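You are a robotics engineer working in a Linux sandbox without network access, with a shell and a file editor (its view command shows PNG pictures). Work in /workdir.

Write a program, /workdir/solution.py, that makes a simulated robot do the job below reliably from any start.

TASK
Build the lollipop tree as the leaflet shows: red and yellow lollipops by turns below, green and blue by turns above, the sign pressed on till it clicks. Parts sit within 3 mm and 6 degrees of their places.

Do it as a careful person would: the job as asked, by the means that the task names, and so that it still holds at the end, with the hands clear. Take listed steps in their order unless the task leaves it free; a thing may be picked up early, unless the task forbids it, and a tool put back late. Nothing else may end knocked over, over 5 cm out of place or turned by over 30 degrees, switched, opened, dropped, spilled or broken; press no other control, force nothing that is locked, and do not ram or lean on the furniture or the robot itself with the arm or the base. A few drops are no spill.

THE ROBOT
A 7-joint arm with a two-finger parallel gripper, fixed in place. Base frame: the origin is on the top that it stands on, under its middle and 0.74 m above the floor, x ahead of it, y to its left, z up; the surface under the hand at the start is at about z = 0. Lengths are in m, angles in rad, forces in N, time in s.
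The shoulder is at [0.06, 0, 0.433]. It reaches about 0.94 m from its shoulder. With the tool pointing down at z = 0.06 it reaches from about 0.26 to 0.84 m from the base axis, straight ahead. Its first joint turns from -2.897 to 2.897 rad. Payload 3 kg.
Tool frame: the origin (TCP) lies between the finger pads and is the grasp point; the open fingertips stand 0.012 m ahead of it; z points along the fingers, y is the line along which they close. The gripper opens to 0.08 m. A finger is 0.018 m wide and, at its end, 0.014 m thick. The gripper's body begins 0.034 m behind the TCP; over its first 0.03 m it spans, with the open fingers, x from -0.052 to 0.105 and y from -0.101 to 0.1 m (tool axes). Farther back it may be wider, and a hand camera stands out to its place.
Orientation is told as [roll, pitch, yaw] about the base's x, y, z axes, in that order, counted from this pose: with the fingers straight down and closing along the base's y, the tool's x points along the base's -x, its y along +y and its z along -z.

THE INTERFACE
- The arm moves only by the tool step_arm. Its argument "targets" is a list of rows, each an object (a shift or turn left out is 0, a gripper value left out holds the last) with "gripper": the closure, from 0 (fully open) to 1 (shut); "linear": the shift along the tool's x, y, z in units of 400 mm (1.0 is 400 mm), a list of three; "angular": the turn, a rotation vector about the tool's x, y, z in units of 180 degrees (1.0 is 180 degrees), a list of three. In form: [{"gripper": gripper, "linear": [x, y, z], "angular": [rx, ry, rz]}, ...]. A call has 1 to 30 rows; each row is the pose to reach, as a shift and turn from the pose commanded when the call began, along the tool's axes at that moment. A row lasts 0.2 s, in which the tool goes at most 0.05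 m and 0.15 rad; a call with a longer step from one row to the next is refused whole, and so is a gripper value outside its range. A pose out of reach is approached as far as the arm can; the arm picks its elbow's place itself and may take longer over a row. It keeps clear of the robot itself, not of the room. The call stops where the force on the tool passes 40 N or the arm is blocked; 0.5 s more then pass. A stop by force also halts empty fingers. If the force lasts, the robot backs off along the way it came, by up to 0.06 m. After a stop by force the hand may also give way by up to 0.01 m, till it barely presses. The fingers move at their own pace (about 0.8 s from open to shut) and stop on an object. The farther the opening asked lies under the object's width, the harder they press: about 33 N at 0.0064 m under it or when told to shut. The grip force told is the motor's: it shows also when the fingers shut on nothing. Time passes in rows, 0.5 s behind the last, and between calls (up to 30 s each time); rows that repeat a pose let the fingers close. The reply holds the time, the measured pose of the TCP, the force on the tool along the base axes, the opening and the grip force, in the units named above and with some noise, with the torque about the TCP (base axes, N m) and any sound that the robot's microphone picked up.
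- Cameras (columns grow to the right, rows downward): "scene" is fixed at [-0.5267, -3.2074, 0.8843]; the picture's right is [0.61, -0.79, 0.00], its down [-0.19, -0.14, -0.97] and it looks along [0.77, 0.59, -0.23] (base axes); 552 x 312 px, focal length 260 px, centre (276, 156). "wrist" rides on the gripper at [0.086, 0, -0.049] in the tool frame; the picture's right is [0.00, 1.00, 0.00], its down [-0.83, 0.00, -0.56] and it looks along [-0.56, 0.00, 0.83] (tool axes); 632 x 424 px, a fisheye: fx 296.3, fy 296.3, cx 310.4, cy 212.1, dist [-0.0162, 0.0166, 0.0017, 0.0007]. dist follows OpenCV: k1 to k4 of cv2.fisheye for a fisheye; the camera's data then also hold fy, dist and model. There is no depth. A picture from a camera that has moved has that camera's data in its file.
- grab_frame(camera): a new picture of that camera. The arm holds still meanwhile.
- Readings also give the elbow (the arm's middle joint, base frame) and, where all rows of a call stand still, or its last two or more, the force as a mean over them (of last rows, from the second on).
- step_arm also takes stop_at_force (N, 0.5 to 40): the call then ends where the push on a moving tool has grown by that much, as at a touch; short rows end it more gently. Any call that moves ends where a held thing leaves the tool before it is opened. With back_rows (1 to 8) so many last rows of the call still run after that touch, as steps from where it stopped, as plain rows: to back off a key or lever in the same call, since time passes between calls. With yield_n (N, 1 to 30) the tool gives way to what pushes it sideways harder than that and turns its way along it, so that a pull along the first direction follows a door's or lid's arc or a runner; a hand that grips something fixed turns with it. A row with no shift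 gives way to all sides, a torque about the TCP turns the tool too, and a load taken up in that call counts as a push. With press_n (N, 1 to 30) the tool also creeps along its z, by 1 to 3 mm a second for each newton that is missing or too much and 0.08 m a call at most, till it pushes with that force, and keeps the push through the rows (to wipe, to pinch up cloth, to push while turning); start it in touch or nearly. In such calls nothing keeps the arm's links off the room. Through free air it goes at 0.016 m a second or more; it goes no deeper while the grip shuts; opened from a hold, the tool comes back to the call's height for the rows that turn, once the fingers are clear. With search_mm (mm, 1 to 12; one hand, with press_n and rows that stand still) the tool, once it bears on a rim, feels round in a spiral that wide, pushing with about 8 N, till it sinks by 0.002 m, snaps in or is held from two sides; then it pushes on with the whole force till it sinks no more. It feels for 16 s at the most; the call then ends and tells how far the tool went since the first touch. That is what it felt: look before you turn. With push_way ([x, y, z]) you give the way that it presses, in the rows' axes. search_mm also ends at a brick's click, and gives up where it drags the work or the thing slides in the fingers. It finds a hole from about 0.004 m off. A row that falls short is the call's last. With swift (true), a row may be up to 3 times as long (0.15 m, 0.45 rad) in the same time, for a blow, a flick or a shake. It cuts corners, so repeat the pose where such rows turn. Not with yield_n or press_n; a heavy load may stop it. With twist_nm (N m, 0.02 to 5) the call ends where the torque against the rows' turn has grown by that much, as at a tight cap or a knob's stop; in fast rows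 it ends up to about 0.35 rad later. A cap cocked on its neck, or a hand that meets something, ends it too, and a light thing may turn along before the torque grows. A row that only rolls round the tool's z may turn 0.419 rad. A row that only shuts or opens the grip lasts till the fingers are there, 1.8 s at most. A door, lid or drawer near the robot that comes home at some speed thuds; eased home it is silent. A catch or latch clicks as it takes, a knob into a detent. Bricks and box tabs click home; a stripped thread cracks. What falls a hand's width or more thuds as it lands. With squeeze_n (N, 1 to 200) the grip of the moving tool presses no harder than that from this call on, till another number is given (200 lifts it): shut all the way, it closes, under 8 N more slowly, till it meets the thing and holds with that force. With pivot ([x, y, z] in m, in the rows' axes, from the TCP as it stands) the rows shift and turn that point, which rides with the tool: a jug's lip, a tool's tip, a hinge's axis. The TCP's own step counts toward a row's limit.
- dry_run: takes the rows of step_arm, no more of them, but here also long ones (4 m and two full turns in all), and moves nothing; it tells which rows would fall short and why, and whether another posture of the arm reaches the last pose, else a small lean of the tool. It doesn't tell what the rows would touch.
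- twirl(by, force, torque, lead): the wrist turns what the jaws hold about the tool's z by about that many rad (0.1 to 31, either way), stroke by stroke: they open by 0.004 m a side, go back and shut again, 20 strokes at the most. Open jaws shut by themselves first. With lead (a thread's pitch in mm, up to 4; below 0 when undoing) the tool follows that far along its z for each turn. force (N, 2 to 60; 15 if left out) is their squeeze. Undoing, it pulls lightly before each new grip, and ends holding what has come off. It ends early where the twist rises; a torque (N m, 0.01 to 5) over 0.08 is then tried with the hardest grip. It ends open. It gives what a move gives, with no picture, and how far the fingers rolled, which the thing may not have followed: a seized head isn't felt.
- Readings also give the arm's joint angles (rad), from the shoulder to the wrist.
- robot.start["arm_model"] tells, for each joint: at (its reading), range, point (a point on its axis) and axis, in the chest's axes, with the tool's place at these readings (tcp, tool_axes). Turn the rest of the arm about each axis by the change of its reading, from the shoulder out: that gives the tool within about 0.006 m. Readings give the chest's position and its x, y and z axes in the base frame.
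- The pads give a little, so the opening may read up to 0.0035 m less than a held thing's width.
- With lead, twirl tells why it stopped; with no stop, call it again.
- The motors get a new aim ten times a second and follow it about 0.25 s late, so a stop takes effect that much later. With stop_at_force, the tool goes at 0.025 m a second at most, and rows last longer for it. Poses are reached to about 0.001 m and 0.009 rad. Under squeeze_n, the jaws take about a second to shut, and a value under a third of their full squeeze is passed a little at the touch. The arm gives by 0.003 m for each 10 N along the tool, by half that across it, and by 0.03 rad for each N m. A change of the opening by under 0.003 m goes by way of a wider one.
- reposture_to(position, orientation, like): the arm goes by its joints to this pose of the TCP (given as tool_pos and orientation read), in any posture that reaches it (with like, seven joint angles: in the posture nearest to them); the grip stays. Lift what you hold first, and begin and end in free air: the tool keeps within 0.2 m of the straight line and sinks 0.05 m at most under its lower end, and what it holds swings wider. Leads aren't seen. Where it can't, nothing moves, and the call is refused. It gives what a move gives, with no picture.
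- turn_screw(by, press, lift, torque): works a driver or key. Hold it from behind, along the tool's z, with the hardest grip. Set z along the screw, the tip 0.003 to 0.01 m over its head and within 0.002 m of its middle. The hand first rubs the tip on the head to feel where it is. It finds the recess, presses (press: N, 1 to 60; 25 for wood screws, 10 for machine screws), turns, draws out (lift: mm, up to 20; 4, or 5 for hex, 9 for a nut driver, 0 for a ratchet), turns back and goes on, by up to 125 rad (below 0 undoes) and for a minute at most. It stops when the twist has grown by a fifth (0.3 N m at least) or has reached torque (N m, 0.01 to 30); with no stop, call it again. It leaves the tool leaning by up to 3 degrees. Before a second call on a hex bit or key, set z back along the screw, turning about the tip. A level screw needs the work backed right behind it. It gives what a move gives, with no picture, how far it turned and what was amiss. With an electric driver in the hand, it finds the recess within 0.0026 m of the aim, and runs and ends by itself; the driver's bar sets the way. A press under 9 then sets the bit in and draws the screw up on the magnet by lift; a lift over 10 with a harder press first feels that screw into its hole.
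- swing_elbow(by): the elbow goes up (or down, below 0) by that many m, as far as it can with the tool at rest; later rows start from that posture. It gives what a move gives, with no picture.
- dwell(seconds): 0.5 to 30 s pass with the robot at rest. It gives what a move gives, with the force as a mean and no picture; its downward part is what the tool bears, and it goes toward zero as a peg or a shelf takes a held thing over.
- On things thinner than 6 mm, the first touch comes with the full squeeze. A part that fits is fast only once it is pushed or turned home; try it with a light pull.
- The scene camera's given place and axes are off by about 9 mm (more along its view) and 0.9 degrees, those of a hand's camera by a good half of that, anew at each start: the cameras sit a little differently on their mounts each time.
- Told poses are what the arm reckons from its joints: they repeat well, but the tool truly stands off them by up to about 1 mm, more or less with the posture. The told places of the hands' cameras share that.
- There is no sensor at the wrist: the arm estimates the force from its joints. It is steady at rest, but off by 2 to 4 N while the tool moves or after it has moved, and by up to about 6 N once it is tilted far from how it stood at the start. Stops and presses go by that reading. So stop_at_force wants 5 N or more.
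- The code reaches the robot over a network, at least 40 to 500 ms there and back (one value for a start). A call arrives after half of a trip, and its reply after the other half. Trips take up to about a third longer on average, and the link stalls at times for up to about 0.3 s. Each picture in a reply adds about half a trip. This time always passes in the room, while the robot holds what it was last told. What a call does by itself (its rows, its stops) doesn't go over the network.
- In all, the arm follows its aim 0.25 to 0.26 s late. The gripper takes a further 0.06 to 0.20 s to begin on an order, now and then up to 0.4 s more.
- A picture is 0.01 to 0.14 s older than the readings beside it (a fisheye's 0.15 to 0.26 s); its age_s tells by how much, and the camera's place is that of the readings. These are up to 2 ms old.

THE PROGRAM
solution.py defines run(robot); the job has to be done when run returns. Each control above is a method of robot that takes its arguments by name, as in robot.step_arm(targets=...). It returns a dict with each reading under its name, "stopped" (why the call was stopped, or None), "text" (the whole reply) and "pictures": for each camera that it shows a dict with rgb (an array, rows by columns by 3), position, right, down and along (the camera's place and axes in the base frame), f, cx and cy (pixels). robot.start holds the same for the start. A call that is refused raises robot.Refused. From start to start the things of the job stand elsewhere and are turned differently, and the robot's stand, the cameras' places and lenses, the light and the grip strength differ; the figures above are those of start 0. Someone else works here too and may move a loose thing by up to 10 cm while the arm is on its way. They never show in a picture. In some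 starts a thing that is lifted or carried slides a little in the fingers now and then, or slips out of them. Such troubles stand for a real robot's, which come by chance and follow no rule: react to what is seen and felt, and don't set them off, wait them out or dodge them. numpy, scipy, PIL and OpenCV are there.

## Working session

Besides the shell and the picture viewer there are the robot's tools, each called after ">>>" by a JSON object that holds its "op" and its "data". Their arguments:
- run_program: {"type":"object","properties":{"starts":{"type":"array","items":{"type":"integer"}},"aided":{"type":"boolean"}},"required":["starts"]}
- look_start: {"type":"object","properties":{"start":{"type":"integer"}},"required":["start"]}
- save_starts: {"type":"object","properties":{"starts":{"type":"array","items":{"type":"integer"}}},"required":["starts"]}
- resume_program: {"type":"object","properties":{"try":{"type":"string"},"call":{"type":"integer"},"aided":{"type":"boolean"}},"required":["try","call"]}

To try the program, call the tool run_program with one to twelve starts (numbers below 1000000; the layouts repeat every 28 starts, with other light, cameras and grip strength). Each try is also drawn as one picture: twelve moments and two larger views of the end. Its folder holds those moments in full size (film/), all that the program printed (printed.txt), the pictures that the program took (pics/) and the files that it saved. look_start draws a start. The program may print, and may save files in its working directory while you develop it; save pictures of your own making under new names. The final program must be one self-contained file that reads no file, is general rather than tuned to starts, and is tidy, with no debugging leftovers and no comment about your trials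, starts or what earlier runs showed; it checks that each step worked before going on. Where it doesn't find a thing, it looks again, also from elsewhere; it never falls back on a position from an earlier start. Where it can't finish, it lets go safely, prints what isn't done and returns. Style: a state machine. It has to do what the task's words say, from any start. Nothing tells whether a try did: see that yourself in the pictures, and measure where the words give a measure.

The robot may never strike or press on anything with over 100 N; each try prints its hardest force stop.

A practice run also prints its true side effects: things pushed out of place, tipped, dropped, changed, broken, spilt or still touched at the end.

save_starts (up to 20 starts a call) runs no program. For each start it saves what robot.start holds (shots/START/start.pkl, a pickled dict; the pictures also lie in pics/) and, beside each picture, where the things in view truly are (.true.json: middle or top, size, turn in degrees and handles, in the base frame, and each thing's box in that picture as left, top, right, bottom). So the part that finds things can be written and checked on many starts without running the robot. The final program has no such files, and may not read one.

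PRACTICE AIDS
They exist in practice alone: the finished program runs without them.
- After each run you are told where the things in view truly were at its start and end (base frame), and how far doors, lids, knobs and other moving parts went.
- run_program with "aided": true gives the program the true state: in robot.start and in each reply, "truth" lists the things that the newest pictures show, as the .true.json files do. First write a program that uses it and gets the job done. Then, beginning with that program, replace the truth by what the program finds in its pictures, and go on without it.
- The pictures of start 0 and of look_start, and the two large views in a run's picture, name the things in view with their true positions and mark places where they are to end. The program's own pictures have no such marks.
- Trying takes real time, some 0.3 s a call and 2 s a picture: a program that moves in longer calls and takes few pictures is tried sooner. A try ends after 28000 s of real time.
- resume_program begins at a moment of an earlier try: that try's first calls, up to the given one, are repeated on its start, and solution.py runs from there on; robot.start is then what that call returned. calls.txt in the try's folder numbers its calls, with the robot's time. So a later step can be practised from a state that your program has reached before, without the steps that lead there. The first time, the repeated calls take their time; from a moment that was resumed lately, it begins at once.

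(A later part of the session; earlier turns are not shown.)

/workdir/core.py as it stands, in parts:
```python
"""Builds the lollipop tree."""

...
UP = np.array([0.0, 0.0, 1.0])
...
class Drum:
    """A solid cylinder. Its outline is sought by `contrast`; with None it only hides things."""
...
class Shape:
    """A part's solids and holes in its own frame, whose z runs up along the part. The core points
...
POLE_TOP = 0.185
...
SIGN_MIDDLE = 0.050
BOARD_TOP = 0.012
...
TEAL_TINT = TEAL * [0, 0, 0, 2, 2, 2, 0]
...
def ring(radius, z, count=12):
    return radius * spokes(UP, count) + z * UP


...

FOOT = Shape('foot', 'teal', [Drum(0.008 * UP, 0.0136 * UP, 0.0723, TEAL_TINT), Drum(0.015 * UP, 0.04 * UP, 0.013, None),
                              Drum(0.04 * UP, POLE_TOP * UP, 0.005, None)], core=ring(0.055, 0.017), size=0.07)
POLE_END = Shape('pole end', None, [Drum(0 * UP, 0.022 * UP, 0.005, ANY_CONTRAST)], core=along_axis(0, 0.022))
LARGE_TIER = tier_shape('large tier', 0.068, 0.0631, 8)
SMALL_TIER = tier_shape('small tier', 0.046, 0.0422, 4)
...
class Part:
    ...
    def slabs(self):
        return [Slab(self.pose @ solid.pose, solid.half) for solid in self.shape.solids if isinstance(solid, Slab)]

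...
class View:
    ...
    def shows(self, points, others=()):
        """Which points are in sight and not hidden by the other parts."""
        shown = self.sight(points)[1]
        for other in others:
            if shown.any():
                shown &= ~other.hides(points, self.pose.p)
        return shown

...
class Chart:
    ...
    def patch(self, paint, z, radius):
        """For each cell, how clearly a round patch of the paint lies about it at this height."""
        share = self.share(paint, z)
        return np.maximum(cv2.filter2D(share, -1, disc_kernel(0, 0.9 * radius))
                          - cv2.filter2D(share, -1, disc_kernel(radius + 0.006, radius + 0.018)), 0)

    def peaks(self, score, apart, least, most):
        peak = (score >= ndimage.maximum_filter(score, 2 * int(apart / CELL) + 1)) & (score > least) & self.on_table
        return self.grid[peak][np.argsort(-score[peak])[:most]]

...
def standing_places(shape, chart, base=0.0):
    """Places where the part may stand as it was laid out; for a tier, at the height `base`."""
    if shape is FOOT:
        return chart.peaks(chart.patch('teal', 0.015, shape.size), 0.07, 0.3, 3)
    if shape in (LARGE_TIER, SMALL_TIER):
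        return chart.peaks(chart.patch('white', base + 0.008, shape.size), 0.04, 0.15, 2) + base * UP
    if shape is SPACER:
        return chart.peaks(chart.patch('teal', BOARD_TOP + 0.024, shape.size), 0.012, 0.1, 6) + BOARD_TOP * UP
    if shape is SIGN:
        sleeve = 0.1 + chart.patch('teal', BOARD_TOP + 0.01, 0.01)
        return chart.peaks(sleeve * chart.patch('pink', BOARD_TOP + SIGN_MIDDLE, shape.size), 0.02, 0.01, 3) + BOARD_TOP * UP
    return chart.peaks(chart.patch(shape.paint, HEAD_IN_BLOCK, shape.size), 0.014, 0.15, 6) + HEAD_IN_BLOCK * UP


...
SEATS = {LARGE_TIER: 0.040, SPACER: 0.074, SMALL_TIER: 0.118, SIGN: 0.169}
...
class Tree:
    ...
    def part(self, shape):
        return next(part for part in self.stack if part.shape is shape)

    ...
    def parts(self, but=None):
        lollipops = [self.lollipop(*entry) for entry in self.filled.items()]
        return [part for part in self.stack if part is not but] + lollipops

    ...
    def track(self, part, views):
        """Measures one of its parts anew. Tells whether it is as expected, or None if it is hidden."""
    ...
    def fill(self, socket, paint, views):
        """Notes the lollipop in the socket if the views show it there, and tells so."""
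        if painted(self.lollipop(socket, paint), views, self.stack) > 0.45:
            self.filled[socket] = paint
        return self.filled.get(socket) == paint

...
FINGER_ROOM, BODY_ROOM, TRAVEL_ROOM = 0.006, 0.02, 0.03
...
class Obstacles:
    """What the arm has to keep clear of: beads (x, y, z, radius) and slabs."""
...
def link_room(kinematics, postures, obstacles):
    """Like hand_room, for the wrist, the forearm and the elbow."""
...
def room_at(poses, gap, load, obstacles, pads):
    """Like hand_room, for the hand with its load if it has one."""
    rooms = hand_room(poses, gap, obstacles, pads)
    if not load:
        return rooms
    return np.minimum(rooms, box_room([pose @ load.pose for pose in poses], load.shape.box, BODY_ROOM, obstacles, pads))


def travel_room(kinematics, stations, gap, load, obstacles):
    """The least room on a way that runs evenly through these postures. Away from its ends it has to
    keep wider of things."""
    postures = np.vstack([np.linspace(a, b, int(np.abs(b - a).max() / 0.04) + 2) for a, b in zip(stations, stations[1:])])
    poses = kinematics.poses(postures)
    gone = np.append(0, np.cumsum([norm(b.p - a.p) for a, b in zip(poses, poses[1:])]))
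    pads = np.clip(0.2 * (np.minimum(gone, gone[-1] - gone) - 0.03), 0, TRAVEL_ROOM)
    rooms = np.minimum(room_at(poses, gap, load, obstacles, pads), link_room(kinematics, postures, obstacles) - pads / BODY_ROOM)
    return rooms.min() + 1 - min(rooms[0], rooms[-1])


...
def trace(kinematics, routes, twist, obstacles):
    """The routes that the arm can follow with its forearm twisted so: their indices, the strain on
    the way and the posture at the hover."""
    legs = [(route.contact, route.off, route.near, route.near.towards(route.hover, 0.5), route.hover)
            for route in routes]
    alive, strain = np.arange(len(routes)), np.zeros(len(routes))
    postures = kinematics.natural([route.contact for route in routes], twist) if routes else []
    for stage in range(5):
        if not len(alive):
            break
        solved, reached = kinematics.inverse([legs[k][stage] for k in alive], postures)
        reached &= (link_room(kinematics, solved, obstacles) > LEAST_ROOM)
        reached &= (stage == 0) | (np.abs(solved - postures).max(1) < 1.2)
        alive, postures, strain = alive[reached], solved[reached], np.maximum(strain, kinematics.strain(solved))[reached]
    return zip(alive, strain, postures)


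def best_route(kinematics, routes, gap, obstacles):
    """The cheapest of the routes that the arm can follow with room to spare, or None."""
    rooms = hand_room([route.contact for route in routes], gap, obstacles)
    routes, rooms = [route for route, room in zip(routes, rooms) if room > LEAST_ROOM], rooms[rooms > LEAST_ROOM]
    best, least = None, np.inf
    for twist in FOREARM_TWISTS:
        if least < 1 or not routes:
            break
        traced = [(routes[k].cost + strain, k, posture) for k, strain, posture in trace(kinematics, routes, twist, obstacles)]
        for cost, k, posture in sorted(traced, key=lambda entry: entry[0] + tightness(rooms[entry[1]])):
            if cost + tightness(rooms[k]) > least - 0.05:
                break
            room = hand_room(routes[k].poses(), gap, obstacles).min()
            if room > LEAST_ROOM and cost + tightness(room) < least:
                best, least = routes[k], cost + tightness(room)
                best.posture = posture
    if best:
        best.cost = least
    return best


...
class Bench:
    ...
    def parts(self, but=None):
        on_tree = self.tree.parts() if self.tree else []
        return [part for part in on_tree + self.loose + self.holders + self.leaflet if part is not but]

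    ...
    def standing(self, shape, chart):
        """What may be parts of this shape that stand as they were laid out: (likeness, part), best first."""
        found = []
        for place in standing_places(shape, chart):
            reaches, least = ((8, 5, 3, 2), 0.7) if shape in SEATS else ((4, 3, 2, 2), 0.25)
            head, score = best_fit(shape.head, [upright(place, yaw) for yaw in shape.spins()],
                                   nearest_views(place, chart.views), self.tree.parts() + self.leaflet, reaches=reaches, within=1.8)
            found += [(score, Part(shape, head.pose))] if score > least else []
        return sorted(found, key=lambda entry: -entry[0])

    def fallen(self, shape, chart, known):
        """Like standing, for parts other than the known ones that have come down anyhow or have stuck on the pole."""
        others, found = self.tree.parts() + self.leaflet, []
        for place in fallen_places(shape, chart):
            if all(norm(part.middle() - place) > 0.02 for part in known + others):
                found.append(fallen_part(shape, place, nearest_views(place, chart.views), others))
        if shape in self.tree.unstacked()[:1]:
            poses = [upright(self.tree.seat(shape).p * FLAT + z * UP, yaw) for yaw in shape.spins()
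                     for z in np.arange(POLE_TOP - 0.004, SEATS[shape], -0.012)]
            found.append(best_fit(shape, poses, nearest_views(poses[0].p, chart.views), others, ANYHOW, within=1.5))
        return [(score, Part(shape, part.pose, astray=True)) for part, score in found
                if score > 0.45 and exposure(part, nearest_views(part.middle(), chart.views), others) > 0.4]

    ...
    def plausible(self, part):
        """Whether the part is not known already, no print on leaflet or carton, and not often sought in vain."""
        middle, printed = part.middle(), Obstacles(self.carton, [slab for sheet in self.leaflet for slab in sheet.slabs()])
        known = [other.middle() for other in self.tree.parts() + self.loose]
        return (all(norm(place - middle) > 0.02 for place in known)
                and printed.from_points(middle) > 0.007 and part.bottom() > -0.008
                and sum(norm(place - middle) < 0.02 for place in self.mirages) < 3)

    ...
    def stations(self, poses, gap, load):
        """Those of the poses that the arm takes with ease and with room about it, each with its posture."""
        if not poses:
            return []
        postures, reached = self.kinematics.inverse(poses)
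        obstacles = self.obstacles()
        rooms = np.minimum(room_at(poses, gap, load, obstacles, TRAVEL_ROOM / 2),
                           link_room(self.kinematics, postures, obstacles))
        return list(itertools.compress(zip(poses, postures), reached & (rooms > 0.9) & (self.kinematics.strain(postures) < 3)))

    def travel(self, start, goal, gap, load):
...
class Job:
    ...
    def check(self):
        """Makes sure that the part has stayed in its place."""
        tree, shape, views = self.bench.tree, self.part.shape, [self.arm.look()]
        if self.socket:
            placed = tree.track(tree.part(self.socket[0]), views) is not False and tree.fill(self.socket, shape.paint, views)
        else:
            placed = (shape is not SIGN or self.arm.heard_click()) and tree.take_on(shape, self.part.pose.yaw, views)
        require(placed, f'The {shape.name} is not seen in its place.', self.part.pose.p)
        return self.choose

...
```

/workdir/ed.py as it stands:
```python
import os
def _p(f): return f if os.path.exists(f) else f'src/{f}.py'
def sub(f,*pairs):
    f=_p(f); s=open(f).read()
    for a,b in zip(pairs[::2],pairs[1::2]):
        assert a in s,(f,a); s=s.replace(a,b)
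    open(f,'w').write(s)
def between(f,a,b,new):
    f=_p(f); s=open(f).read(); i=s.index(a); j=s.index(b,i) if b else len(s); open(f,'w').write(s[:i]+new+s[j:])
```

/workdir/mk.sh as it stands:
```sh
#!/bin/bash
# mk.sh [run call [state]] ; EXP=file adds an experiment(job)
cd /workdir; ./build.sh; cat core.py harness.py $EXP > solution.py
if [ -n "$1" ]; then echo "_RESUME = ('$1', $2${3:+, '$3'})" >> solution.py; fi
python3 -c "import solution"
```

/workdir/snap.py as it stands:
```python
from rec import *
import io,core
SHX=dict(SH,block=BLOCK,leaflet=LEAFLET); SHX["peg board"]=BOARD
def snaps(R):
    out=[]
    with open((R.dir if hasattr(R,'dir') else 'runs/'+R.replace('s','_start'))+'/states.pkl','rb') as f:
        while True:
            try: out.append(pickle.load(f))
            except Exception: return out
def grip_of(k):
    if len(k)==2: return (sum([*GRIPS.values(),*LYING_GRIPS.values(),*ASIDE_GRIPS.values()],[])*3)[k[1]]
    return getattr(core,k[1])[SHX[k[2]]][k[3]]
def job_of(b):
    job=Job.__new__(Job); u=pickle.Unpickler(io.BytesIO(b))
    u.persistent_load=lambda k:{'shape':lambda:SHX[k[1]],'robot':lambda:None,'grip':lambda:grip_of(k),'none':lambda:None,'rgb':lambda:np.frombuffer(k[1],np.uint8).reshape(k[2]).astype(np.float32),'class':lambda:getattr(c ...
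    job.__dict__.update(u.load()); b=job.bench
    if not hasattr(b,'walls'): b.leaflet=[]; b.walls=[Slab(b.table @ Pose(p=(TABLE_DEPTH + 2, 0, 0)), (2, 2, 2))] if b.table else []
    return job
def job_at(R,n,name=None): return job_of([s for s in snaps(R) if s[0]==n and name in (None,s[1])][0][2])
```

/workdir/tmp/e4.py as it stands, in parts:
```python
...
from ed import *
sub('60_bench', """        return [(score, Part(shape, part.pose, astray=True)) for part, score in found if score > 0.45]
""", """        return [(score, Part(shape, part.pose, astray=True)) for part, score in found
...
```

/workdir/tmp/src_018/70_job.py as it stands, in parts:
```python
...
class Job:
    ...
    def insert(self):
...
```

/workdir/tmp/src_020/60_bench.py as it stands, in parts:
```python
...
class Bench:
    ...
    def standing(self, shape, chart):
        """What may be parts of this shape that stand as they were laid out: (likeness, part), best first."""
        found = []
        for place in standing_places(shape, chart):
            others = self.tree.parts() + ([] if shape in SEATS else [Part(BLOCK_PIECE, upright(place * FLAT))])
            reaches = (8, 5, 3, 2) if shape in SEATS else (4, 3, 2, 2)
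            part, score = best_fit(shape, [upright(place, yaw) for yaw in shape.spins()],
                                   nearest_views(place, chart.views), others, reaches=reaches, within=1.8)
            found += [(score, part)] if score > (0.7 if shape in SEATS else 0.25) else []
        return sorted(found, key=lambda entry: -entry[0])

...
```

```bash
cd /workdir; cat > tmp/e5.py <<'E'
import sys; sys.path.insert(0,'.')
from ed import *
between('26_kit', "FOOT = Shape(", "POLE_END =", """FOOT = Shape('foot', 'teal', [Drum(0.008 * UP, 0.0136 * UP, 0.0723, TEAL_TINT),
                              Drum(0.015 * UP, 0.04 * UP, 0.013, None), Drum(0.04 * UP, POLE_TOP * UP, 0.005, None)],
             core=ring(0.055, 0.017), size=0.07)
""")
sub('40_find', """        return chart.peaks(sleeve * chart.patch('pink', BOARD_TOP + SIGN_MIDDLE, shape.size), 0.02, 0.01, 3) + BOARD_TOP * UP
""", """        disc = chart.patch('pink', BOARD_TOP + SIGN_MIDDLE, shape.size)
        return chart.peaks(sleeve * disc, 0.02, 0.01, 3) + BOARD_TOP * UP
""")
sub('55_plan', """    postures = np.vstack([np.linspace(a, b, int(np.abs(b - a).max() / 0.04) + 2) for a, b in zip(stations, stations[1:])])
""", """    legs = zip(stations, stations[1:])
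    postures = np.vstack([np.linspace(a, b, int(np.abs(b - a).max() / 0.04) + 2) for a, b in legs])
""", """room_at(poses, gap, load, obstacles, pads), link_room(kinematics, postures, obstacles) - pads / BODY_ROOM)""",
"""room_at(poses, gap, load, obstacles, pads),
                       link_room(kinematics, postures, obstacles) - pads / BODY_ROOM)""",
"""        alive, postures, strain = alive[reached], solved[reached], np.maximum(strain, kinematics.strain(solved))[reached]
""", """        strain = np.maximum(strain, kinematics.strain(solved))
        alive, postures, strain = alive[reached], solved[reached], strain[reached]
""", """        traced = [(routes[k].cost + strain, k, posture) for k, strain, posture in trace(kinematics, routes, twist, obstacles)]
""", """        traced = [(routes[k].cost + strain, k, posture)
                  for k, strain, posture in trace(kinematics, routes, twist, obstacles)]
""")
sub('60_bench', """        found = []
        for place in standing_places(shape, chart):
            reaches, least = ((8, 5, 3, 2), 0.7) if shape in SEATS else ((4, 3, 2, 2), 0.25)
""", """        others, found = self.tree.parts() + self.leaflet, []
        reaches, least = ((8, 5, 3, 2), 0.7) if shape in SEATS else ((4, 3, 2, 2), 0.25)
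        for place in standing_places(shape, chart):
""", "chart.views), self.tree.parts() + self.leaflet, reaches=reaches, within=1.8)", "chart.views), others, reaches=reaches, within=1.8)",
"""        middle, printed = part.middle(), Obstacles(self.carton, [slab for sheet in self.leaflet for slab in sheet.slabs()])
        known = [other.middle() for other in self.tree.parts() + self.loose]
""", """        printed = Obstacles(self.carton, [slab for sheet in self.leaflet for slab in sheet.slabs()])
        middle, known = part.middle(), [other.middle() for other in self.tree.parts() + self.loose]
""", """        return list(itertools.compress(zip(poses, postures), reached & (rooms > 0.9) & (self.kinematics.strain(postures) < 3)))
""", """        easy = reached & (rooms > 0.9) & (self.kinematics.strain(postures) < 3)
        return list(itertools.compress(zip(poses, postures), easy))
""")
sub('70_job', """            placed = tree.track(tree.part(self.socket[0]), views) is not False and tree.fill(self.socket, shape.paint, views)
""", """            in_order = tree.track(tree.part(self.socket[0]), views) is not False
            placed = in_order and tree.fill(self.socket, shape.paint, views)
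""")
sub('00_head', '"""Builds the lollipop tree."""', '''"""Builds the lollipop tree as the leaflet shows.

The parts are found by fitting their outlines in pictures of the wrist camera. The state machine `Job`, at the
end of this file, takes one part after another, measures how it sits in the fingers, puts it on and checks it.
After a setback it looks the table over and plans anew. Lengths are in m, angles in rad, forces in N.
"""''')
E
python3 tmp/e5.py; ./mk.sh; awk 'length>120{print FILENAME":"FNR}' core.py; cat > t_unused.py <<'E'
import ast,re
s=open('core.py').read(); t=ast.parse(s)
names=set()
for n in ast.walk(t):
    if isinstance(n,(ast.FunctionDef,ast.ClassDef)): names.add(n.name)
    if isinstance(n,ast.Name) and isinstance(n.ctx,ast.Store): names.add(n.id)
    if isinstance(n,ast.Attribute) and isinstance(n.ctx,ast.Store): names.add(n.attr)
print([n for n in names if len(re.findall(r'\b'+n+r'\b',s))<2 and not n.startswith('__')])
E
python3 t_unused.py; cp core.py core_029.py; rm -rf src_bak_029; cp -r src src_bak_029; cat tmp/odd.txt
```

```text
[]
027s9 0 861 v9   lollipop[438, 181, 24]t103:MISSED lollipop[391, 284, 10]t81:MISSED lollipop[534, 334, 10]t81:1mm t81 s0.99 lollipop[240, 324, 10]t81:12mm t81 s0.93 lollipop[514, 233, 10]t81:1mm t81 s0.98 lollipop[391, 221, 10]t81:1mm t81 s0.94 lollipop[228, 328, 10]t81:1mm t81 s0.93 lollipop[726, 123, 10]t81:2mm t81 s1.00
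```

>>> {"op": "run_program", "data": {"starts": [80,68,58,62,66,67,75,82]}}

```text
start 80: the program ran to its end; ended at 1187 s after 617 calls; force stops 0; side effects: none; picture: runs/029_start80/film.png
truly, at the start (base frame, m): tree foot middle [0.539, 0.023, 0.093], turned 8.0 degrees; large lollipop middle [0.281, 0.158, 0.055], turned 5.0 degrees; large lollipop middle [0.812, 0.127, 0.055], turned 8.0 degrees; large lollipop middle [0.324, 0.213, 0.055], turned 85.0 degrees; large lollipop middle [0.798, 0.194, 0.055], turned 88.0 degrees; large lollipop middle [0.88, 0.143, 0.055], turned 128.0 degrees; large lollipop middle [0.377, 0.168, 0.055], turned -155.0 degrees; large lollipop middle [0.772, 0.152, 0.055], turned -152.0 degrees; large lollipop middle [0.277, 0.208, 0.055], turned -75.0 degrees; large tier middle [0.317, -0.018, 0.017], turned 3.0 degrees; large lollipop middle [0.853, 0.101, 0.055], turned -32.0 degrees; large lollipop middle [0.328, 0.164, 0.055], turned 45.0 degrees; large lollipop middle [0.372, 0.217, 0.055], turned 85.0 degrees; large lollipop middle [0.839, 0.169, 0.055], turned 88.0 degrees; small tier middle [0.701, -0.057, 0.017], turned 14.0 degrees; spacer tube middle [0.837, -0.087, 0.034], turned 38.0 degrees
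truly, at the end (base frame, m): tree foot middle [0.539, 0.023, 0.093], turned 8.0 degrees; large lollipop middle [0.61, 0.0, 0.094], turned -161.0 degrees; large lollipop middle [0.471, -0.01, 0.094], turned -179.0 degrees; large lollipop middle [0.514, -0.047, 0.094], turned 97.0 degrees; large lollipop middle [0.504, 0.091, 0.094], turned -158.0 degrees; large lollipop middle [0.563, 0.095, 0.094], turned -158.0 degrees; large lollipop middle [0.606, 0.057, 0.094], turned 92.0 degrees; large lollipop middle [0.467, 0.048, 0.094], turned 43.0 degrees; large lollipop middle [0.572, -0.044, 0.094], turned 176.0 degrees; large tier middle [0.538, 0.024, 0.057], turned 26.0 degrees; large lollipop middle [0.487, 0.04, 0.172], turned 172.0 degrees; large lollipop middle [0.557, 0.074, 0.172], turned 55.0 degrees; large lollipop middle [0.59, 0.007, 0.172], turned 58.0 degrees; large lollipop middle [0.522, -0.028, 0.172], turned 153.0 degrees; small tier middle [0.539, 0.024, 0.135], turned -108.0 degrees; swirl sign middle [0.539, 0.023, 0.208], turned -19.0 degrees
The large tier is not where it was.
The stick did not meet the bottom of its socket.
The tree is built.
calls 617 clock 1187.2 real 2088

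start 68: the program ran to its end; ended at 2870 s after 1195 calls; force stops 0; side effects: none; picture: runs/029_start68/film.png
truly, at the start (base frame, m): tree foot middle [0.454, 0.062, 0.093], turned 8.0 degrees; large lollipop middle [0.676, 0.13, 0.055], turned 33.0 degrees; large lollipop middle [0.635, 0.184, 0.055], turned 113.0 degrees; large lollipop middle [0.73, 0.173, 0.055], turned 153.0 degrees; large lollipop middle [0.225, 0.213, 0.055], turned 179.0 degrees; large lollipop middle [0.629, 0.134, 0.055], turned -127.0 degrees; large tier middle [0.258, 0.059, 0.017], turned 20.0 degrees; large lollipop middle [0.725, 0.123, 0.055], turned -7.0 degrees; large lollipop middle [0.243, 0.26, 0.055], turned 59.0 degrees; large lollipop middle [0.683, 0.179, 0.055], turned 113.0 degrees; small tier middle [0.661, -0.026, 0.017], turned 15.0 degrees; spacer tube middle [0.824, 0.11, 0.034], turned -24.0 degrees; swirl sign middle [0.888, 0.082, 0.051], turned 36.0 degrees; lollipop block middle [0.68, 0.154, 0.015], turned -7.0 degrees
truly, at the end (base frame, m): tree foot middle [0.454, 0.062, 0.093], turned 8.0 degrees; large lollipop middle [0.527, 0.047, 0.094], turned -120.0 degrees; large lollipop middle [0.391, 0.021, 0.094], turned 118.0 degrees; large lollipop middle [0.468, 0.136, 0.094], turned 91.0 degrees; large lollipop middle [0.412, 0.126, 0.094], turned 73.0 degrees; large lollipop middle [0.38, 0.077, 0.094], turned -145.0 degrees; large lollipop middle [0.516, 0.104, 0.094], turned 153.0 degrees; large lollipop middle [0.438, -0.011, 0.094], turned -7.0 degrees; large lollipop middle [0.494, 0.0, 0.094], turned -101.0 degrees; large tier middle [0.453, 0.062, 0.057], turned -147.0 degrees; large lollipop middle [0.724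, 0.123, 0.055], turned -7.0 degrees; large lollipop middle [0.743, 0.001, 0.01], turned 136.0 degrees; large lollipop middle [0.242, 0.259, 0.055], turned 59.0 degrees; large lollipop middle [0.682, 0.179, 0.055], turned 113.0 degrees; small tier middle [0.454, 0.063, 0.135], turned -104.0 degrees; swirl sign middle [0.454, 0.062, 0.208], turned 166.0 degrees
The large tier has slid in the fingers.
The large tier is not clearly seen in the fingers.
The large tier is not clearly seen in the fingers.
The large tier is not clearly seen in the fingers.
The large tier is not clearly seen in the fingers.
The large tier is not where it was.
The way to the tree was cut short.
The small tier has slipped out of the fingers.
The red lollipop has slid in the fingers.
The part has left the fingers.
The red lollipop has slipped out of the fingers.
The red lollipop was not lifted.
The red lollipop has slipped out of the fingers.
The yellow lollipop has slid in the fingers.
The blue lollipop is not where it was.
The blue lollipop is not where it was.
The stick did not meet the bottom of its socket.
Not on the tree: 2 x green lollipop, 2 x blue lollipop
calls 1195 clock 2870.2 real 3546

start 58: the program ran to its end; ended at 1113 s after 608 calls; force stops 0; side effects: none; picture: runs/029_start58/film.png
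truly, at the start (base frame, m): tree foot middle [0.531, -0.127, 0.093], turned 154.0 degrees; large lollipop middle [0.637, -0.536, 0.055], turned 105.0 degrees; large lollipop middle [0.28, 0.022, 0.055], turned -174.0 degrees; large lollipop middle [0.577, -0.502, 0.055], turned -175.0 degrees; large lollipop middle [0.291, -0.045, 0.055], turned -94.0 degrees; large lollipop middle [0.212, 0.009, 0.055], turned -54.0 degrees; large lollipop middle [0.613, -0.443, 0.055], turned -55.0 degrees; large lollipop middle [0.32, -0.004, 0.055], turned 26.0 degrees; large lollipop middle [0.589, -0.549, 0.055], turned 25.0 degrees; large tier middle [0.725, -0.277, 0.017], turned 163.0 degrees; large lollipop middle [0.24, 0.051, 0.055], turned 146.0 degrees; large lollipop middle [0.625, -0.491, 0.055], turned 145.0 degrees; large lollipop middle [0.565, -0.456, 0.055], turned -175.0 degrees; large lollipop middle [0.252, -0.018, 0.055], turned -94.0 degrees; small tier middle [0.47, 0.032, 0.017], turned 135.0 degrees; spacer tube middle [0.36, 0.082, 0.034], turned 114.0 degrees
truly, at the end (base frame, m): tree foot middle [0.531, -0.127, 0.093], turned 154.0 degrees; large lollipop middle [0.521, -0.053, 0.094], turned -101.0 degrees; large lollipop middle [0.576, -0.068, 0.094], turned 111.0 degrees; large lollipop middle [0.456, -0.137, 0.094], turned -163.0 degrees; large lollipop middle [0.589, -0.174, 0.094], turned -88.0 degrees; large lollipop middle [0.605, -0.118, 0.094], turned -68.0 degrees; large lollipop middle [0.484, -0.187, 0.094], turned -69.0 degrees; large lollipop middle [0.54, -0.202, 0.094], turned -63.0 degrees; large lollipop middle [0.47, -0.082, 0.094], turned -25.0 degrees; large tier middle [0.53, -0.127, 0.057], turned -83.0 degrees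; large lollipop middle [0.539, -0.181, 0.172], turned 45.0 degrees; large lollipop middle [0.477, -0.135, 0.172], turned 11.0 degrees; large lollipop middle [0.523, -0.073, 0.172], turned 162.0 degrees; large lollipop middle [0.585, -0.119, 0.172], turned -77.0 degrees; small tier middle [0.531, -0.127, 0.135], turned -81.0 degrees; swirl sign middle [0.531, -0.127, 0.208], turned 98.0 degrees
The stick did not meet the bottom of its socket.
The hand did not come clear.
The tree is built.
calls 608 clock 1113.3 real 1778

start 62: the program ran to its end; ended at 1417 s after 588 calls; force stops 0; side effects: none; picture: runs/029_start62/film.png
truly, at the start (base frame, m): tree foot middle [0.342, 0.433, 0.093], turned 50.0 degrees; large lollipop middle [0.044, 0.266, 0.055], turned 63.0 degrees; large lollipop middle [0.539, 0.635, 0.055], turned 89.0 degrees; large lollipop middle [0.021, 0.332, 0.055], turned 143.0 degrees; large lollipop middle [0.471, 0.631, 0.055], turned 169.0 degrees; large lollipop middle [0.534, 0.704, 0.055], turned -151.0 degrees; large lollipop middle [0.087, 0.352, 0.055], turned -97.0 degrees; large lollipop middle [0.509, 0.598, 0.055], turned -71.0 degrees; large lollipop middle [-0.001, 0.289, 0.055], turned -17.0 degrees; large tier middle [0.221, 0.179, 0.017], turned 44.0 degrees; large lollipop middle [0.572, 0.671, 0.055], turned 49.0 degrees; large lollipop middle [0.064, 0.309, 0.055], turned 103.0 degrees; large lollipop middle [0.043, 0.374, 0.055], turned 143.0 degrees; large lollipop middle [0.503, 0.667, 0.055], turned 169.0 degrees; small tier middle [0.536, 0.449, 0.017], turned 51.0 degrees; spacer tube middle [0.602, 0.546, 0.034], turned 21.0 degrees
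truly, at the end (base frame, m): tree foot middle [0.342, 0.433, 0.093], turned 50.0 degrees; large lollipop middle [0.361, 0.506, 0.094], turned -156.0 degrees; large lollipop middle [0.303, 0.499, 0.094], turned -82.0 degrees; large lollipop middle [0.269, 0.453, 0.094], turned 18.0 degrees; large lollipop middle [0.276, 0.395, 0.094], turned 7.0 degrees; large lollipop middle [0.414, 0.414, 0.094], turned -77.0 degrees; large lollipop middle [0.379, 0.368, 0.094], turned -101.0 degrees; large lollipop middle [0.322, 0.361, 0.094], turned 126.0 degrees; large lollipop middle [0.406, 0.471, 0.094], turned -93.0 degrees; large tier middle [0.341, 0.433, 0.057], turned 75.0 degrees; large lollipop middle [0.394, 0.418, 0.172], turned 164.0 degrees; large lollipop middle [0.356, 0.485, 0.172], turned 79.0 degrees; large lollipop middle [0.289, 0.448, 0.172], turned -104.0 degrees; large lollipop middle [0.327, 0.381, 0.172], turned 174.0 degrees; small tier middle [0.341, 0.433, 0.135], turned 74.0 degrees; swirl sign middle [0.342, 0.433, 0.208], turned 165.0 degrees
The tree is built.
calls 588 clock 1417.0 real 2001

start 66: the program ran to its end; ended at 1251 s after 636 calls; force stops 0; side effects: none; picture: runs/029_start66/film.png
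truly, at the start (base frame, m): tree foot middle [0.471, 0.279, 0.093], turned 161.0 degrees; large lollipop middle [0.731, 0.107, 0.055], turned -179.0 degrees; large lollipop middle [0.266, 0.122, 0.055], turned -127.0 degrees; large lollipop middle [0.323, 0.085, 0.055], turned -47.0 degrees; large lollipop middle [0.229, 0.063, 0.055], turned -7.0 degrees; large lollipop middle [0.312, 0.134, 0.055], turned 73.0 degrees; large tier middle [0.724, 0.299, 0.017], turned -141.0 degrees; large lollipop middle [0.218, 0.112, 0.055], turned -167.0 degrees; large lollipop middle [0.683, 0.105, 0.055], turned -139.0 degrees; large lollipop middle [0.276, 0.074, 0.055], turned -47.0 degrees; small tier middle [0.29, 0.274, 0.017], turned -179.0 degrees; spacer tube middle [0.165, 0.287, 0.034], turned 158.0 degrees; swirl sign middle [0.1, 0.314, 0.051], turned -142.0 degrees; peg board middle [0.133, 0.3, 0.013], turned 158.0 degrees; lollipop block middle [0.27, 0.099, 0.015], turned -167.0 degrees
truly, at the end (base frame, m): tree foot middle [0.471, 0.279, 0.093], turned 161.0 degrees; large lollipop middle [0.426, 0.219, 0.094], turned -178.0 degrees; large lollipop middle [0.46, 0.353, 0.094], turned 156.0 degrees; large lollipop middle [0.411, 0.324, 0.094], turned -60.0 degrees; large lollipop middle [0.545, 0.29, 0.094], turned -60.0 degrees; large lollipop middle [0.516, 0.339, 0.094], turned -18.0 degrees; large lollipop middle [0.481, 0.204, 0.094], turned 160.0 degrees; large lollipop middle [0.531, 0.234, 0.094], turned 179.0 degrees; large lollipop middle [0.397, 0.268, 0.094], turned 120.0 degrees; large tier middle [0.471, 0.279, 0.057], turned 8.0 degrees; large lollipop middle [0.516, 0.248, 0.172], turned 125.0 degrees; large lollipop middle [0.44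, 0.236, 0.172], turned -138.0 degrees; large lollipop middle [0.427, 0.311, 0.172], turned -48.0 degrees; large lollipop middle [0.504, 0.323, 0.172], turned -27.0 degrees; small tier middle [0.472, 0.28, 0.135], turned 145.0 degrees; swirl sign middle [0.471, 0.279, 0.208], turned 143.0 degrees
The large tier is not where it was.
The red lollipop has slid in the fingers.
The stick did not meet the bottom of its socket.
The tree is built.
calls 636 clock 1250.5 real 2016

start 67: the program ran to its end; ended at 1268 s after 635 calls; force stops 0; side effects: none; picture: runs/029_start67/film.png
truly, at the start (base frame, m): tree foot middle [0.508, 0.061, 0.093], turned -26.0 degrees; large lollipop middle [0.198, 0.123, 0.055], turned 7.0 degrees; large lollipop middle [0.76, 0.076, 0.055], turned 23.0 degrees; large lollipop middle [0.24, 0.178, 0.055], turned 87.0 degrees; large lollipop middle [0.73, 0.136, 0.055], turned 103.0 degrees; large lollipop middle [0.293, 0.135, 0.055], turned -153.0 degrees; large lollipop middle [0.715, 0.089, 0.055], turned -137.0 degrees; large lollipop middle [0.192, 0.172, 0.055], turned -73.0 degrees; large tier middle [0.284, -0.062, 0.017], turned 11.0 degrees; large lollipop middle [0.807, 0.06, 0.055], turned -17.0 degrees; large lollipop middle [0.245, 0.13, 0.055], turned 47.0 degrees; large lollipop middle [0.287, 0.184, 0.055], turned 87.0 degrees; large lollipop middle [0.776, 0.122, 0.055], turned 103.0 degrees; small tier middle [0.702, -0.046, 0.017], turned -2.0 degrees; spacer tube middle [0.844, -0.064, 0.034], turned 20.0 degrees; swirl sign middle [0.909, -0.04, 0.051], turned 80.0 degrees
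truly, at the end (base frame, m): tree foot middle [0.508, 0.061, 0.093], turned -26.0 degrees; large lollipop middle [0.58, 0.04, 0.094], turned 150.0 degrees; large lollipop middle [0.442, 0.026, 0.094], turned 113.0 degrees; large lollipop middle [0.53, 0.134, 0.094], turned -40.0 degrees; large lollipop middle [0.473, 0.128, 0.094], turned -144.0 degrees; large lollipop middle [0.486, -0.01, 0.094], turned 171.0 degrees; large lollipop middle [0.544, -0.004, 0.094], turned 93.0 degrees; large lollipop middle [0.436, 0.083, 0.094], turned -4.0 degrees; large lollipop middle [0.574, 0.098, 0.094], turned -27.0 degrees; large tier middle [0.508, 0.062, 0.057], turned 28.0 degrees; large lollipop middle [0.456, 0.073, 0.172], turned 37.0 degrees; large lollipop middle [0.522, 0.114, 0.172], turned 63.0 degrees; large lollipop middle [0.562, 0.048, 0.172], turned 14.0 degrees; large lollipop middle [0.496, 0.008, 0.172], turned -117.0 degrees; small tier middle [0.509, 0.061, 0.135], turned -14.0 degrees; swirl sign middle [0.508, 0.061, 0.208], turned 164.0 degrees
The tree is not where it was.
The tree is built.
calls 635 clock 1268.0 real 2122

start 75: the program ran to its end; ended at 1263 s after 579 calls; force stops 0; side effects: none; picture: runs/029_start75/film.png
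truly, at the start (base frame, m): tree foot middle [0.517, -0.153, 0.093], turned 133.0 degrees; large lollipop middle [0.684, -0.47, 0.055], turned 141.0 degrees; large lollipop middle [0.29, -0.001, 0.055], turned 170.0 degrees; large lollipop middle [0.615, -0.478, 0.055], turned -139.0 degrees; large lollipop middle [0.283, -0.069, 0.055], turned -110.0 degrees; large lollipop middle [0.222, 0.005, 0.055], turned -70.0 degrees; large lollipop middle [0.61, -0.409, 0.055], turned -19.0 degrees; large lollipop middle [0.322, -0.036, 0.055], turned 10.0 degrees; large lollipop middle [0.652, -0.509, 0.055], turned 61.0 degrees; large tier middle [0.703, -0.306, 0.017], turned 145.0 degrees; large lollipop middle [0.26, 0.037, 0.055], turned 130.0 degrees; large lollipop middle [0.647, -0.441, 0.055], turned -179.0 degrees; large lollipop middle [0.578, -0.448, 0.055], turned -139.0 degrees; large lollipop middle [0.252, -0.032, 0.055], turned -110.0 degrees; small tier middle [0.453, 0.019, 0.017], turned 118.0 degrees; spacer tube middle [0.364, 0.133, 0.034], turned 149.0 degrees
truly, at the end (base frame, m): tree foot middle [0.517, -0.153, 0.093], turned 133.0 degrees; large lollipop middle [0.442, -0.16, 0.094], turned 32.0 degrees; large lollipop middle [0.576, -0.199, 0.094], turned -128.0 degrees; large lollipop middle [0.508, -0.077, 0.094], turned -104.0 degrees; large lollipop middle [0.563, -0.093, 0.094], turned -158.0 degrees; large lollipop middle [0.525, -0.227, 0.094], turned -156.0 degrees; large lollipop middle [0.469, -0.211, 0.094], turned 113.0 degrees; large lollipop middle [0.591, -0.143, 0.094], turned 90.0 degrees; large lollipop middle [0.457, -0.106, 0.094], turned -100.0 degrees; large tier middle [0.517, -0.152, 0.057], turned -173.0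 degrees; large lollipop middle [0.524, -0.207, 0.172], turned 35.0 degrees; large lollipop middle [0.463, -0.159, 0.172], turned -132.0 degrees; large lollipop middle [0.511, -0.099, 0.172], turned -85.0 degrees; large lollipop middle [0.571, -0.147, 0.172], turned -110.0 degrees; small tier middle [0.517, -0.153, 0.135], turned 97.0 degrees; swirl sign middle [0.517, -0.153, 0.208], turned 97.0 degrees
The tree is built.
calls 579 clock 1263.2 real 1963

start 82: the program did not end by itself; ended at 642 s after 264 calls; force stops 0; side effects: none; picture: runs/029_start82/film.png
truly, at the start (base frame, m): tree foot middle [0.519, 0.083, 0.093], turned -26.0 degrees; large lollipop middle [0.287, 0.13, 0.055], turned 23.0 degrees; large lollipop middle [0.769, 0.142, 0.055], turned 17.0 degrees; large lollipop middle [0.312, 0.195, 0.055], turned 103.0 degrees; large lollipop middle [0.744, 0.205, 0.055], turned 97.0 degrees; large lollipop middle [0.833, 0.168, 0.055], turned 137.0 degrees; large lollipop middle [0.375, 0.168, 0.055], turned -137.0 degrees; large lollipop middle [0.725, 0.159, 0.055], turned -143.0 degrees; large lollipop middle [0.268, 0.177, 0.055], turned -57.0 degrees; large tier middle [0.284, -0.012, 0.017], turned -12.0 degrees; large lollipop middle [0.814, 0.122, 0.055], turned -23.0 degrees; large lollipop middle [0.33, 0.15, 0.055], turned 63.0 degrees; large lollipop middle [0.356, 0.214, 0.055], turned 103.0 degrees; large lollipop middle [0.789, 0.187, 0.055], turned 97.0 degrees; small tier middle [0.7, 0.0, 0.017], turned 22.0 degrees; lollipop block middle [0.321, 0.172, 0.015], turned 23.0 degrees
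truly, at the end (base frame, m): tree foot middle [0.519, 0.083, 0.093], turned -26.0 degrees; large lollipop middle [0.287, 0.13, 0.055], turned 23.0 degrees; large lollipop middle [0.769, 0.142, 0.055], turned 17.0 degrees; large lollipop middle [0.312, 0.195, 0.055], turned 103.0 degrees; large lollipop middle [0.744, 0.205, 0.055], turned 97.0 degrees; large lollipop middle [0.833, 0.168, 0.055], turned 137.0 degrees; large lollipop middle [0.375, 0.168, 0.055], turned -137.0 degrees; large lollipop middle [0.725, 0.159, 0.055], turned -143.0 degrees; large lollipop middle [0.268, 0.177, 0.055], turned -57.0 degrees; large tier middle [0.519, 0.083, 0.057], turned 121.0 degrees; large lollipop middle [0.814, 0.122, 0.055], turned -23.0 degrees; large lollipop middle [0.33, 0.15, 0.055], turned 63.0 degrees; large lollipop middle [0.356, 0.214, 0.055], turned 103.0 degrees; large lollipop middle [0.789, 0.187, 0.055], turned 97.0 degrees; small tier middle [0.519, 0.082, 0.135], turned -104.0 degrees; swirl sign middle [0.973, -0.026, 0.008], turned -168.0 degrees
The sign was not lifted.
The sign has slipped out of the fingers.
What is needed next is not to be seen or not to be reached.
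```

```bash
cd /workdir; cat tmp/odd.txt | cut -c1-260; python3 t_rep.py 029s82 | cut -c1-170 | tail -14; tail -12 runs/029_start82/log.txt | cut -c1-220; tail -3 runs/029_start82/calls.txt | cut -c1-200; cat runs/029_start82/printed.txt; ls -la --time-style=full-iso runs/029_start82 | head -14
```

```text
027s9 0 861 v9   lollipop[438, 181, 24]t103:MISSED lollipop[391, 284, 10]t81:MISSED lollipop[534, 334, 10]t81:1mm t81 s0.99 lollipop[240, 324, 10]t81:12mm t81 s0.93 lollipop[514, 233, 10]t81:1mm t81 s0.98 lollipop[391, 221, 10]t81:1mm t81 s0.94 lollipop[228, 3
027s9 1 914 v12   lollipop[514, 233, 10]t81:1mm t81 s0.96 lollipop[391, 221, 10]t81:1mm t81 s0.94 lollipop[534, 334, 10]t81:1mm t81 s0.96 lollipop[228, 328, 10]t81:1mm t81 s0.92 lollipop[602, 10, 10]t81:2mm t81 s0.96
027s9 2 960 v9   lollipop[514, 233, 10]t81:1mm t81 s0.97 lollipop[391, 221, 10]t81:1mm t81 s0.91 lollipop[271, -12, 10]t81:1mm t81 s0.99 lollipop[228, 328, 10]t81:1mm t81 s0.88 lollipop[602, 10, 10]t81:2mm t81 s0.98
[65] spacer [818.8, 27.0, 12.0]  ( 2.44 (0.0 0.0) 0.0 0.0) 0.16
[91] ok
[91] small tier [702.8, -0.3, 0.0]  ( 2.27 (0.0 0.0) 0.0 0.0) 0.04
[117] ok
[117] sign [890.6, 34.4, 12.0]  ( -0.35 (0.6 0.0) 0.0 0.0) 0.8
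[127] grasp SETBACK The sign was not lifted. |
[166] stock 13 ['sig[982, -65, 13]t93'] TRUE []
[175] stock 13 ['sig[982, -65, 12]t93'] TRUE []
[185] stock 13 ['sig[983, -65, 12]t96'] TRUE []
[203] stock 13 ['sig[983, -65, 12]t96'] TRUE []
[203] search SETBACK What is needed next is not to be seen or not to be reached. |
[230] stock 13 ['sig[985, -64, 10]t89'] TRUE []
[239] stock 13 ['sig[984, -64, 10]t89'] TRUE []
[249] stock 13 ['sig[983, -65, 11]t91'] TRUE []
   travel [0.41, 0.41, 0.41, 0.41]
   travel [0.41, 0.41, 0.41, 0.41]
   travel [0.41, 0.41, 0.41, 0.41]
[249] t=586 take_stock sign
   loose [('yellow', [746.0, 205.1, 89.0]), ('blue l', [331.8, 148.7, 89.0]), ('yellow', [269.3, 175.8, 89.0]), ('blue l', [790.5, 185.8, 89.0]), ('yellow', [377.1, 167.2, 89.0]), ('yellow', [770.6, 142.0, 89.0]), ('red 
[249] t=586 choose sign
[249] t=586 search sign
   travel [0.41, 0.41, 0.41, 0.41]
   travel [0.41, 0.41, 0.41, 0.41]
   travel [0.41, 0.41, 0.41, 0.41]
   travel [0.41, 0.41, 0.41, 0.41]
   travel [0.41, 0.41, 0.41, 0.41]
260 638.5 s step_arm
261 638.7 s grab_frame
262 641.8 s reposture_to
The sign was not lifted.
The sign has slipped out of the fingers.
What is needed next is not to be seen or not to be reached.
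total 194176
drwxr-xr-x  4 agent agent      4096 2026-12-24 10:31:25.535606038 +0000 .
drwxr-xr-x 70 agent agent      4096 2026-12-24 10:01:38.967530683 +0000 ..
-rw-r--r--  1 agent agent      5839 1970-01-01 00:00:00.000000000 +0000 calls.txt
drwxr-xr-x  2 agent agent      4096 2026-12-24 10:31:25.495606036 +0000 film
-rw-r--r--  1 agent agent   1277218 1970-01-01 00:00:00.000000000 +0000 film.png
-rw-r--r--  1 agent agent     15590 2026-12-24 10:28:52.119599567 +0000 log.txt
drwxr-xr-x  2 agent agent      4096 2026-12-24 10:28:52.021211756 +0000 pics
-rw-r--r--  1 agent agent       126 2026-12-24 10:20:27.891578299 +0000 printed.txt
-rw-r--r--  1 agent agent  62706683 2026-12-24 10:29:08.427600255 +0000 rec.pkl
-rw-r--r--  1 agent agent    124437 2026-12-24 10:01:38.097072113 +0000 solution.py
-rw-r--r--  1 agent agent 134667365 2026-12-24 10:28:18.007598128 +0000 states.pkl
```

```bash
cd /workdir; python3 t_rep.py 029s68 | cut -c1-150 | head -120
```

```text
[33] stock 16 [] TRUE []
[33] large tier [258.2, 58.8, -0.0]  ( 3.32 (0.0 0.0) 0.0 0.0) 0.96
[55] align SETBACK The large tier has slid in the fingers. |
[58] gauge SETBACK The large tier is not clearly seen in the fingers. |
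[83] gauge SETBACK The large tier is not clearly seen in the fingers. |
[135] stock 15 [] TRUE []
[135] gauge SETBACK The large tier is not clearly seen in the fingers. |
[157] gauge SETBACK The large tier is not clearly seen in the fingers. |
[185] lay_down
[227] stock 16 [] TRUE []
[227] large tier [520.3, 208.7, 0.0]  ( 3.49 (0.0 0.0) 0.0 0.0) 0.0
[227] approach SETBACK The large tier is not where it was. |
[272] stock 16 [] TRUE []
[272] large tier [461.9, 233.6, 0.0]  ( 2.27 (0.0 0.0) 0.0 0.0) 0.0
[302] ok
[302] spacer [824.5, 111.1, 12.0]  ( 2.27 (-0.3 0.0) 0.0 0.0) 0.04
[339] ok
[339] small tier [661.2, -24.9, 0.0]  ( 5.41 (0.0 0.0) 0.0 0.0) 0.04
[353] carry SETBACK The way to the tree was cut short. | the held thing left the tool; the commanded pose is now the measu
[381] stock 14 [] TRUE []
[381] small tier [632.6, -1.1, -0.0]  ( 2.27 (0.0 0.0) 0.0 0.0) 0.04
[407] ok
[407] sign [889.0, 83.4, 12.0]  ( 3.14 (0.45 0.0) 0.0 0.0) 0.33
[432] ok
[432] red lollipop [730.3, 174.1, 89.0] (large tier 3.0) ( 0.7 (-0.2 0.0) 0.0 0.0) 0.32
[452] align SETBACK The red lollipop has slid in the fingers. |
[455] gauge SETBACK The part has left the fingers. | the held thing left the tool; the commanded pose is now the measured 
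[507] stock 12 ['red[326, 234, 16]t81'] TRUE []
[507] red lollipop [326.3, 234.4, 16.0] (large tier 5.0) ( 4.54 (1.1 0.3) 0.0 1.0) 1.67
[517] grasp SETBACK The red lollipop was not lifted. | stopped in row 4: the held thing left the tool; the commanded pose 
[555] stock 12 ['red[377, 252, 16]t81'] TRUE []
[555] red lollipop [377.4, 251.6, 16.0] (large tier 3.0) ( 4.71 (1.1 -0.3) 0.0 0.0) 1.31
[583] ok
[583] yellow lollipop [677.2, 130.2, 89.0] (large tier 4.0) ( 5.41 (0.0 0.0) 0.0 0.0) 0.32
[623] ok
[623] red lollipop [628.7, 134.2, 89.0] (large tier 5.0) ( 5.41 (0.0 0.0) 0.0 0.0) 0.32
[657] ok
[657] yellow lollipop [635.2, 185.6, 89.0] (large tier 2.0) ( 0.17 (-0.2 0.0) 0.0 0.0) 0.32
[687] ok
[687] yellow lollipop [152.1, 294.7, 89.0] (large tier 6.0) ( 1.92 (-0.2 0.0) 0.0 0.0) 1.05
[715] ok
[715] red lollipop [197.3, 276.3, 89.0] (large tier 1.0) ( 3.67 (0.2 0.0) 0.0 0.0) 1.26
[741] ok
[741] yellow lollipop [223.8, 213.6, 89.0] (large tier 0.0) ( 3.49 (-0.2 0.0) 0.0 0.0) 1.47
[771] align SETBACK The yellow lollipop has slid in the fingers. |
[801] ok
[801] blue lollipop [178.9, 231.9, 89.0] aside ( 2.97 (0.5 0.0) 0.0 0.0) 1.97
[814] lay_down
[858] stock 5 ['blu[639, -25, 16]t81'] TRUE []
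[858] red lollipop [135.3, 245.9, 89.0] (large tier 7.0) ( 4.71 (0.4 0.0) 0.0 0.0) 1.2
[897] ok
[897] blue lollipop [639.4, -25.3, 16.0] (small tier 1.0) ( 4.71 (0.6 0.0) 0.0 0.0) 0.81
[904] replan
[905] blue lollipop [641.5, -26.6, 3.0] aside ( 1.57 (-1.55 0.0) 0.0 0.0) 0.05
[905] approach SETBACK The blue lollipop is not where it was. |
[949] stock 4 ['blu[639, -25, 16]t81'] TRUE []
[949] blue lollipop [639.2, -25.3, 16.0] (small tier 1.0) ( 4.71 (0.6 0.0) 0.0 0.0) 0.81
[955] replan
[956] blue lollipop [641.5, -26.5, 2.7] aside ( 4.71 (1.3 0.0) 0.0 0.0) 0.35
[964] replan
[965] blue lollipop [639.6, -25.3, 16.0] (small tier 1.0) ( 4.71 (0.6 0.0) 0.0 0.0) 0.81
[971] replan
[972] blue lollipop [641.5, -26.3, 2.8] aside ( 4.54 (1.3 0.0) 0.0 0.0) 0.39
[980] replan
[981] blue lollipop [639.6, -25.5, 16.0] (small tier 1.0) ( 4.71 (0.6 0.0) 0.0 0.0) 0.81
[987] replan
[988] blue lollipop [641.3, -26.7, 2.7] aside ( 4.71 (1.3 0.0) 0.0 0.0) 0.35
[988] approach SETBACK The blue lollipop is not where it was. |
[1033] stock 4 ['blu[639, -25, 16]t81'] TRUE []
[1033] blue lollipop [639.4, -25.2, 16.0] (small tier 1.0) ( 4.71 (0.6 0.0) 0.0 0.0) 0.81
[1039] replan
[1040] blue lollipop [641.2, -26.6, 3.0] aside ( 1.57 (-1.55 0.0) 0.0 0.0) 0.33
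[1047] replan
[1048] blue lollipop [639.3, -25.4, 16.0] (small tier 1.0) ( 4.71 (0.6 0.0) 0.0 0.0) 0.8
[1055] replan
[1056] blue lollipop [641.1, -26.5, 4.6] aside ( 1.57 (-1.85 0.0) 0.0 0.0) 0.13
[1063] replan
[1064] blue lollipop [638.7, -25.0, 16.0] (small tier 1.0) ( 4.71 (0.6 0.0) 0.0 0.0) 0.8
[1071] replan
[1072] blue lollipop [641.2, -26.8, 4.0] aside ( 1.57 (-1.55 0.0) 0.0 0.0) 0.41
[1079] replan
[1080] blue lollipop [639.2, -25.1, 16.0] (small tier 1.0) ( 4.71 (0.6 0.0) 0.0 0.0) 0.81
[1087] replan
[1088] blue lollipop [640.9, -26.6, 3.5] aside ( 1.57 (-1.85 0.0) 0.0 0.0) 0.13
[1095] replan
[1096] blue lollipop [638.9, -25.1, 16.0] (small tier 1.0) ( 4.71 (0.6 0.0) 0.0 0.0) 0.8
[1103] replan
[1104] blue lollipop [640.9, -26.6, 3.8] aside ( 1.57 (-1.85 0.0) 0.0 0.0) 0.13
[1111] replan
[1112] blue lollipop [638.7, -24.8, 16.0] (small tier 1.0) ( 4.71 (0.6 0.0) 0.0 0.0) 0.81
[1119] replan
[1120] blue lollipop [641.4, -26.8, 3.1] aside ( 1.57 (-1.55 0.0) 0.0 0.0) 0.32
[1127] replan
[1128] blue lollipop [639.2, -25.3, 16.0] (small tier 1.0) ( 4.71 (0.6 0.0) 0.0 0.0) 0.81
[1135] replan
[1136] blue lollipop [641.3, -26.6, 3.0] aside ( 1.57 (-1.55 0.0) 0.0 0.0) 0.34
[1143] replan
[1144] blue lollipop [639.2, -25.5, 16.0] (small tier 1.0) ( 4.71 (0.6 0.0) 0.0 0.0) 0.8
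[1151] replan
[1152] blue lollipop [640.9, -26.1, 6.2] (small tier 1.0) ( 4.71 (1.25 0.3) 0.0 0.0) 3.52
[1185] plant SETBACK The stick did not meet the bottom of its socket. |
[1186] finish
```

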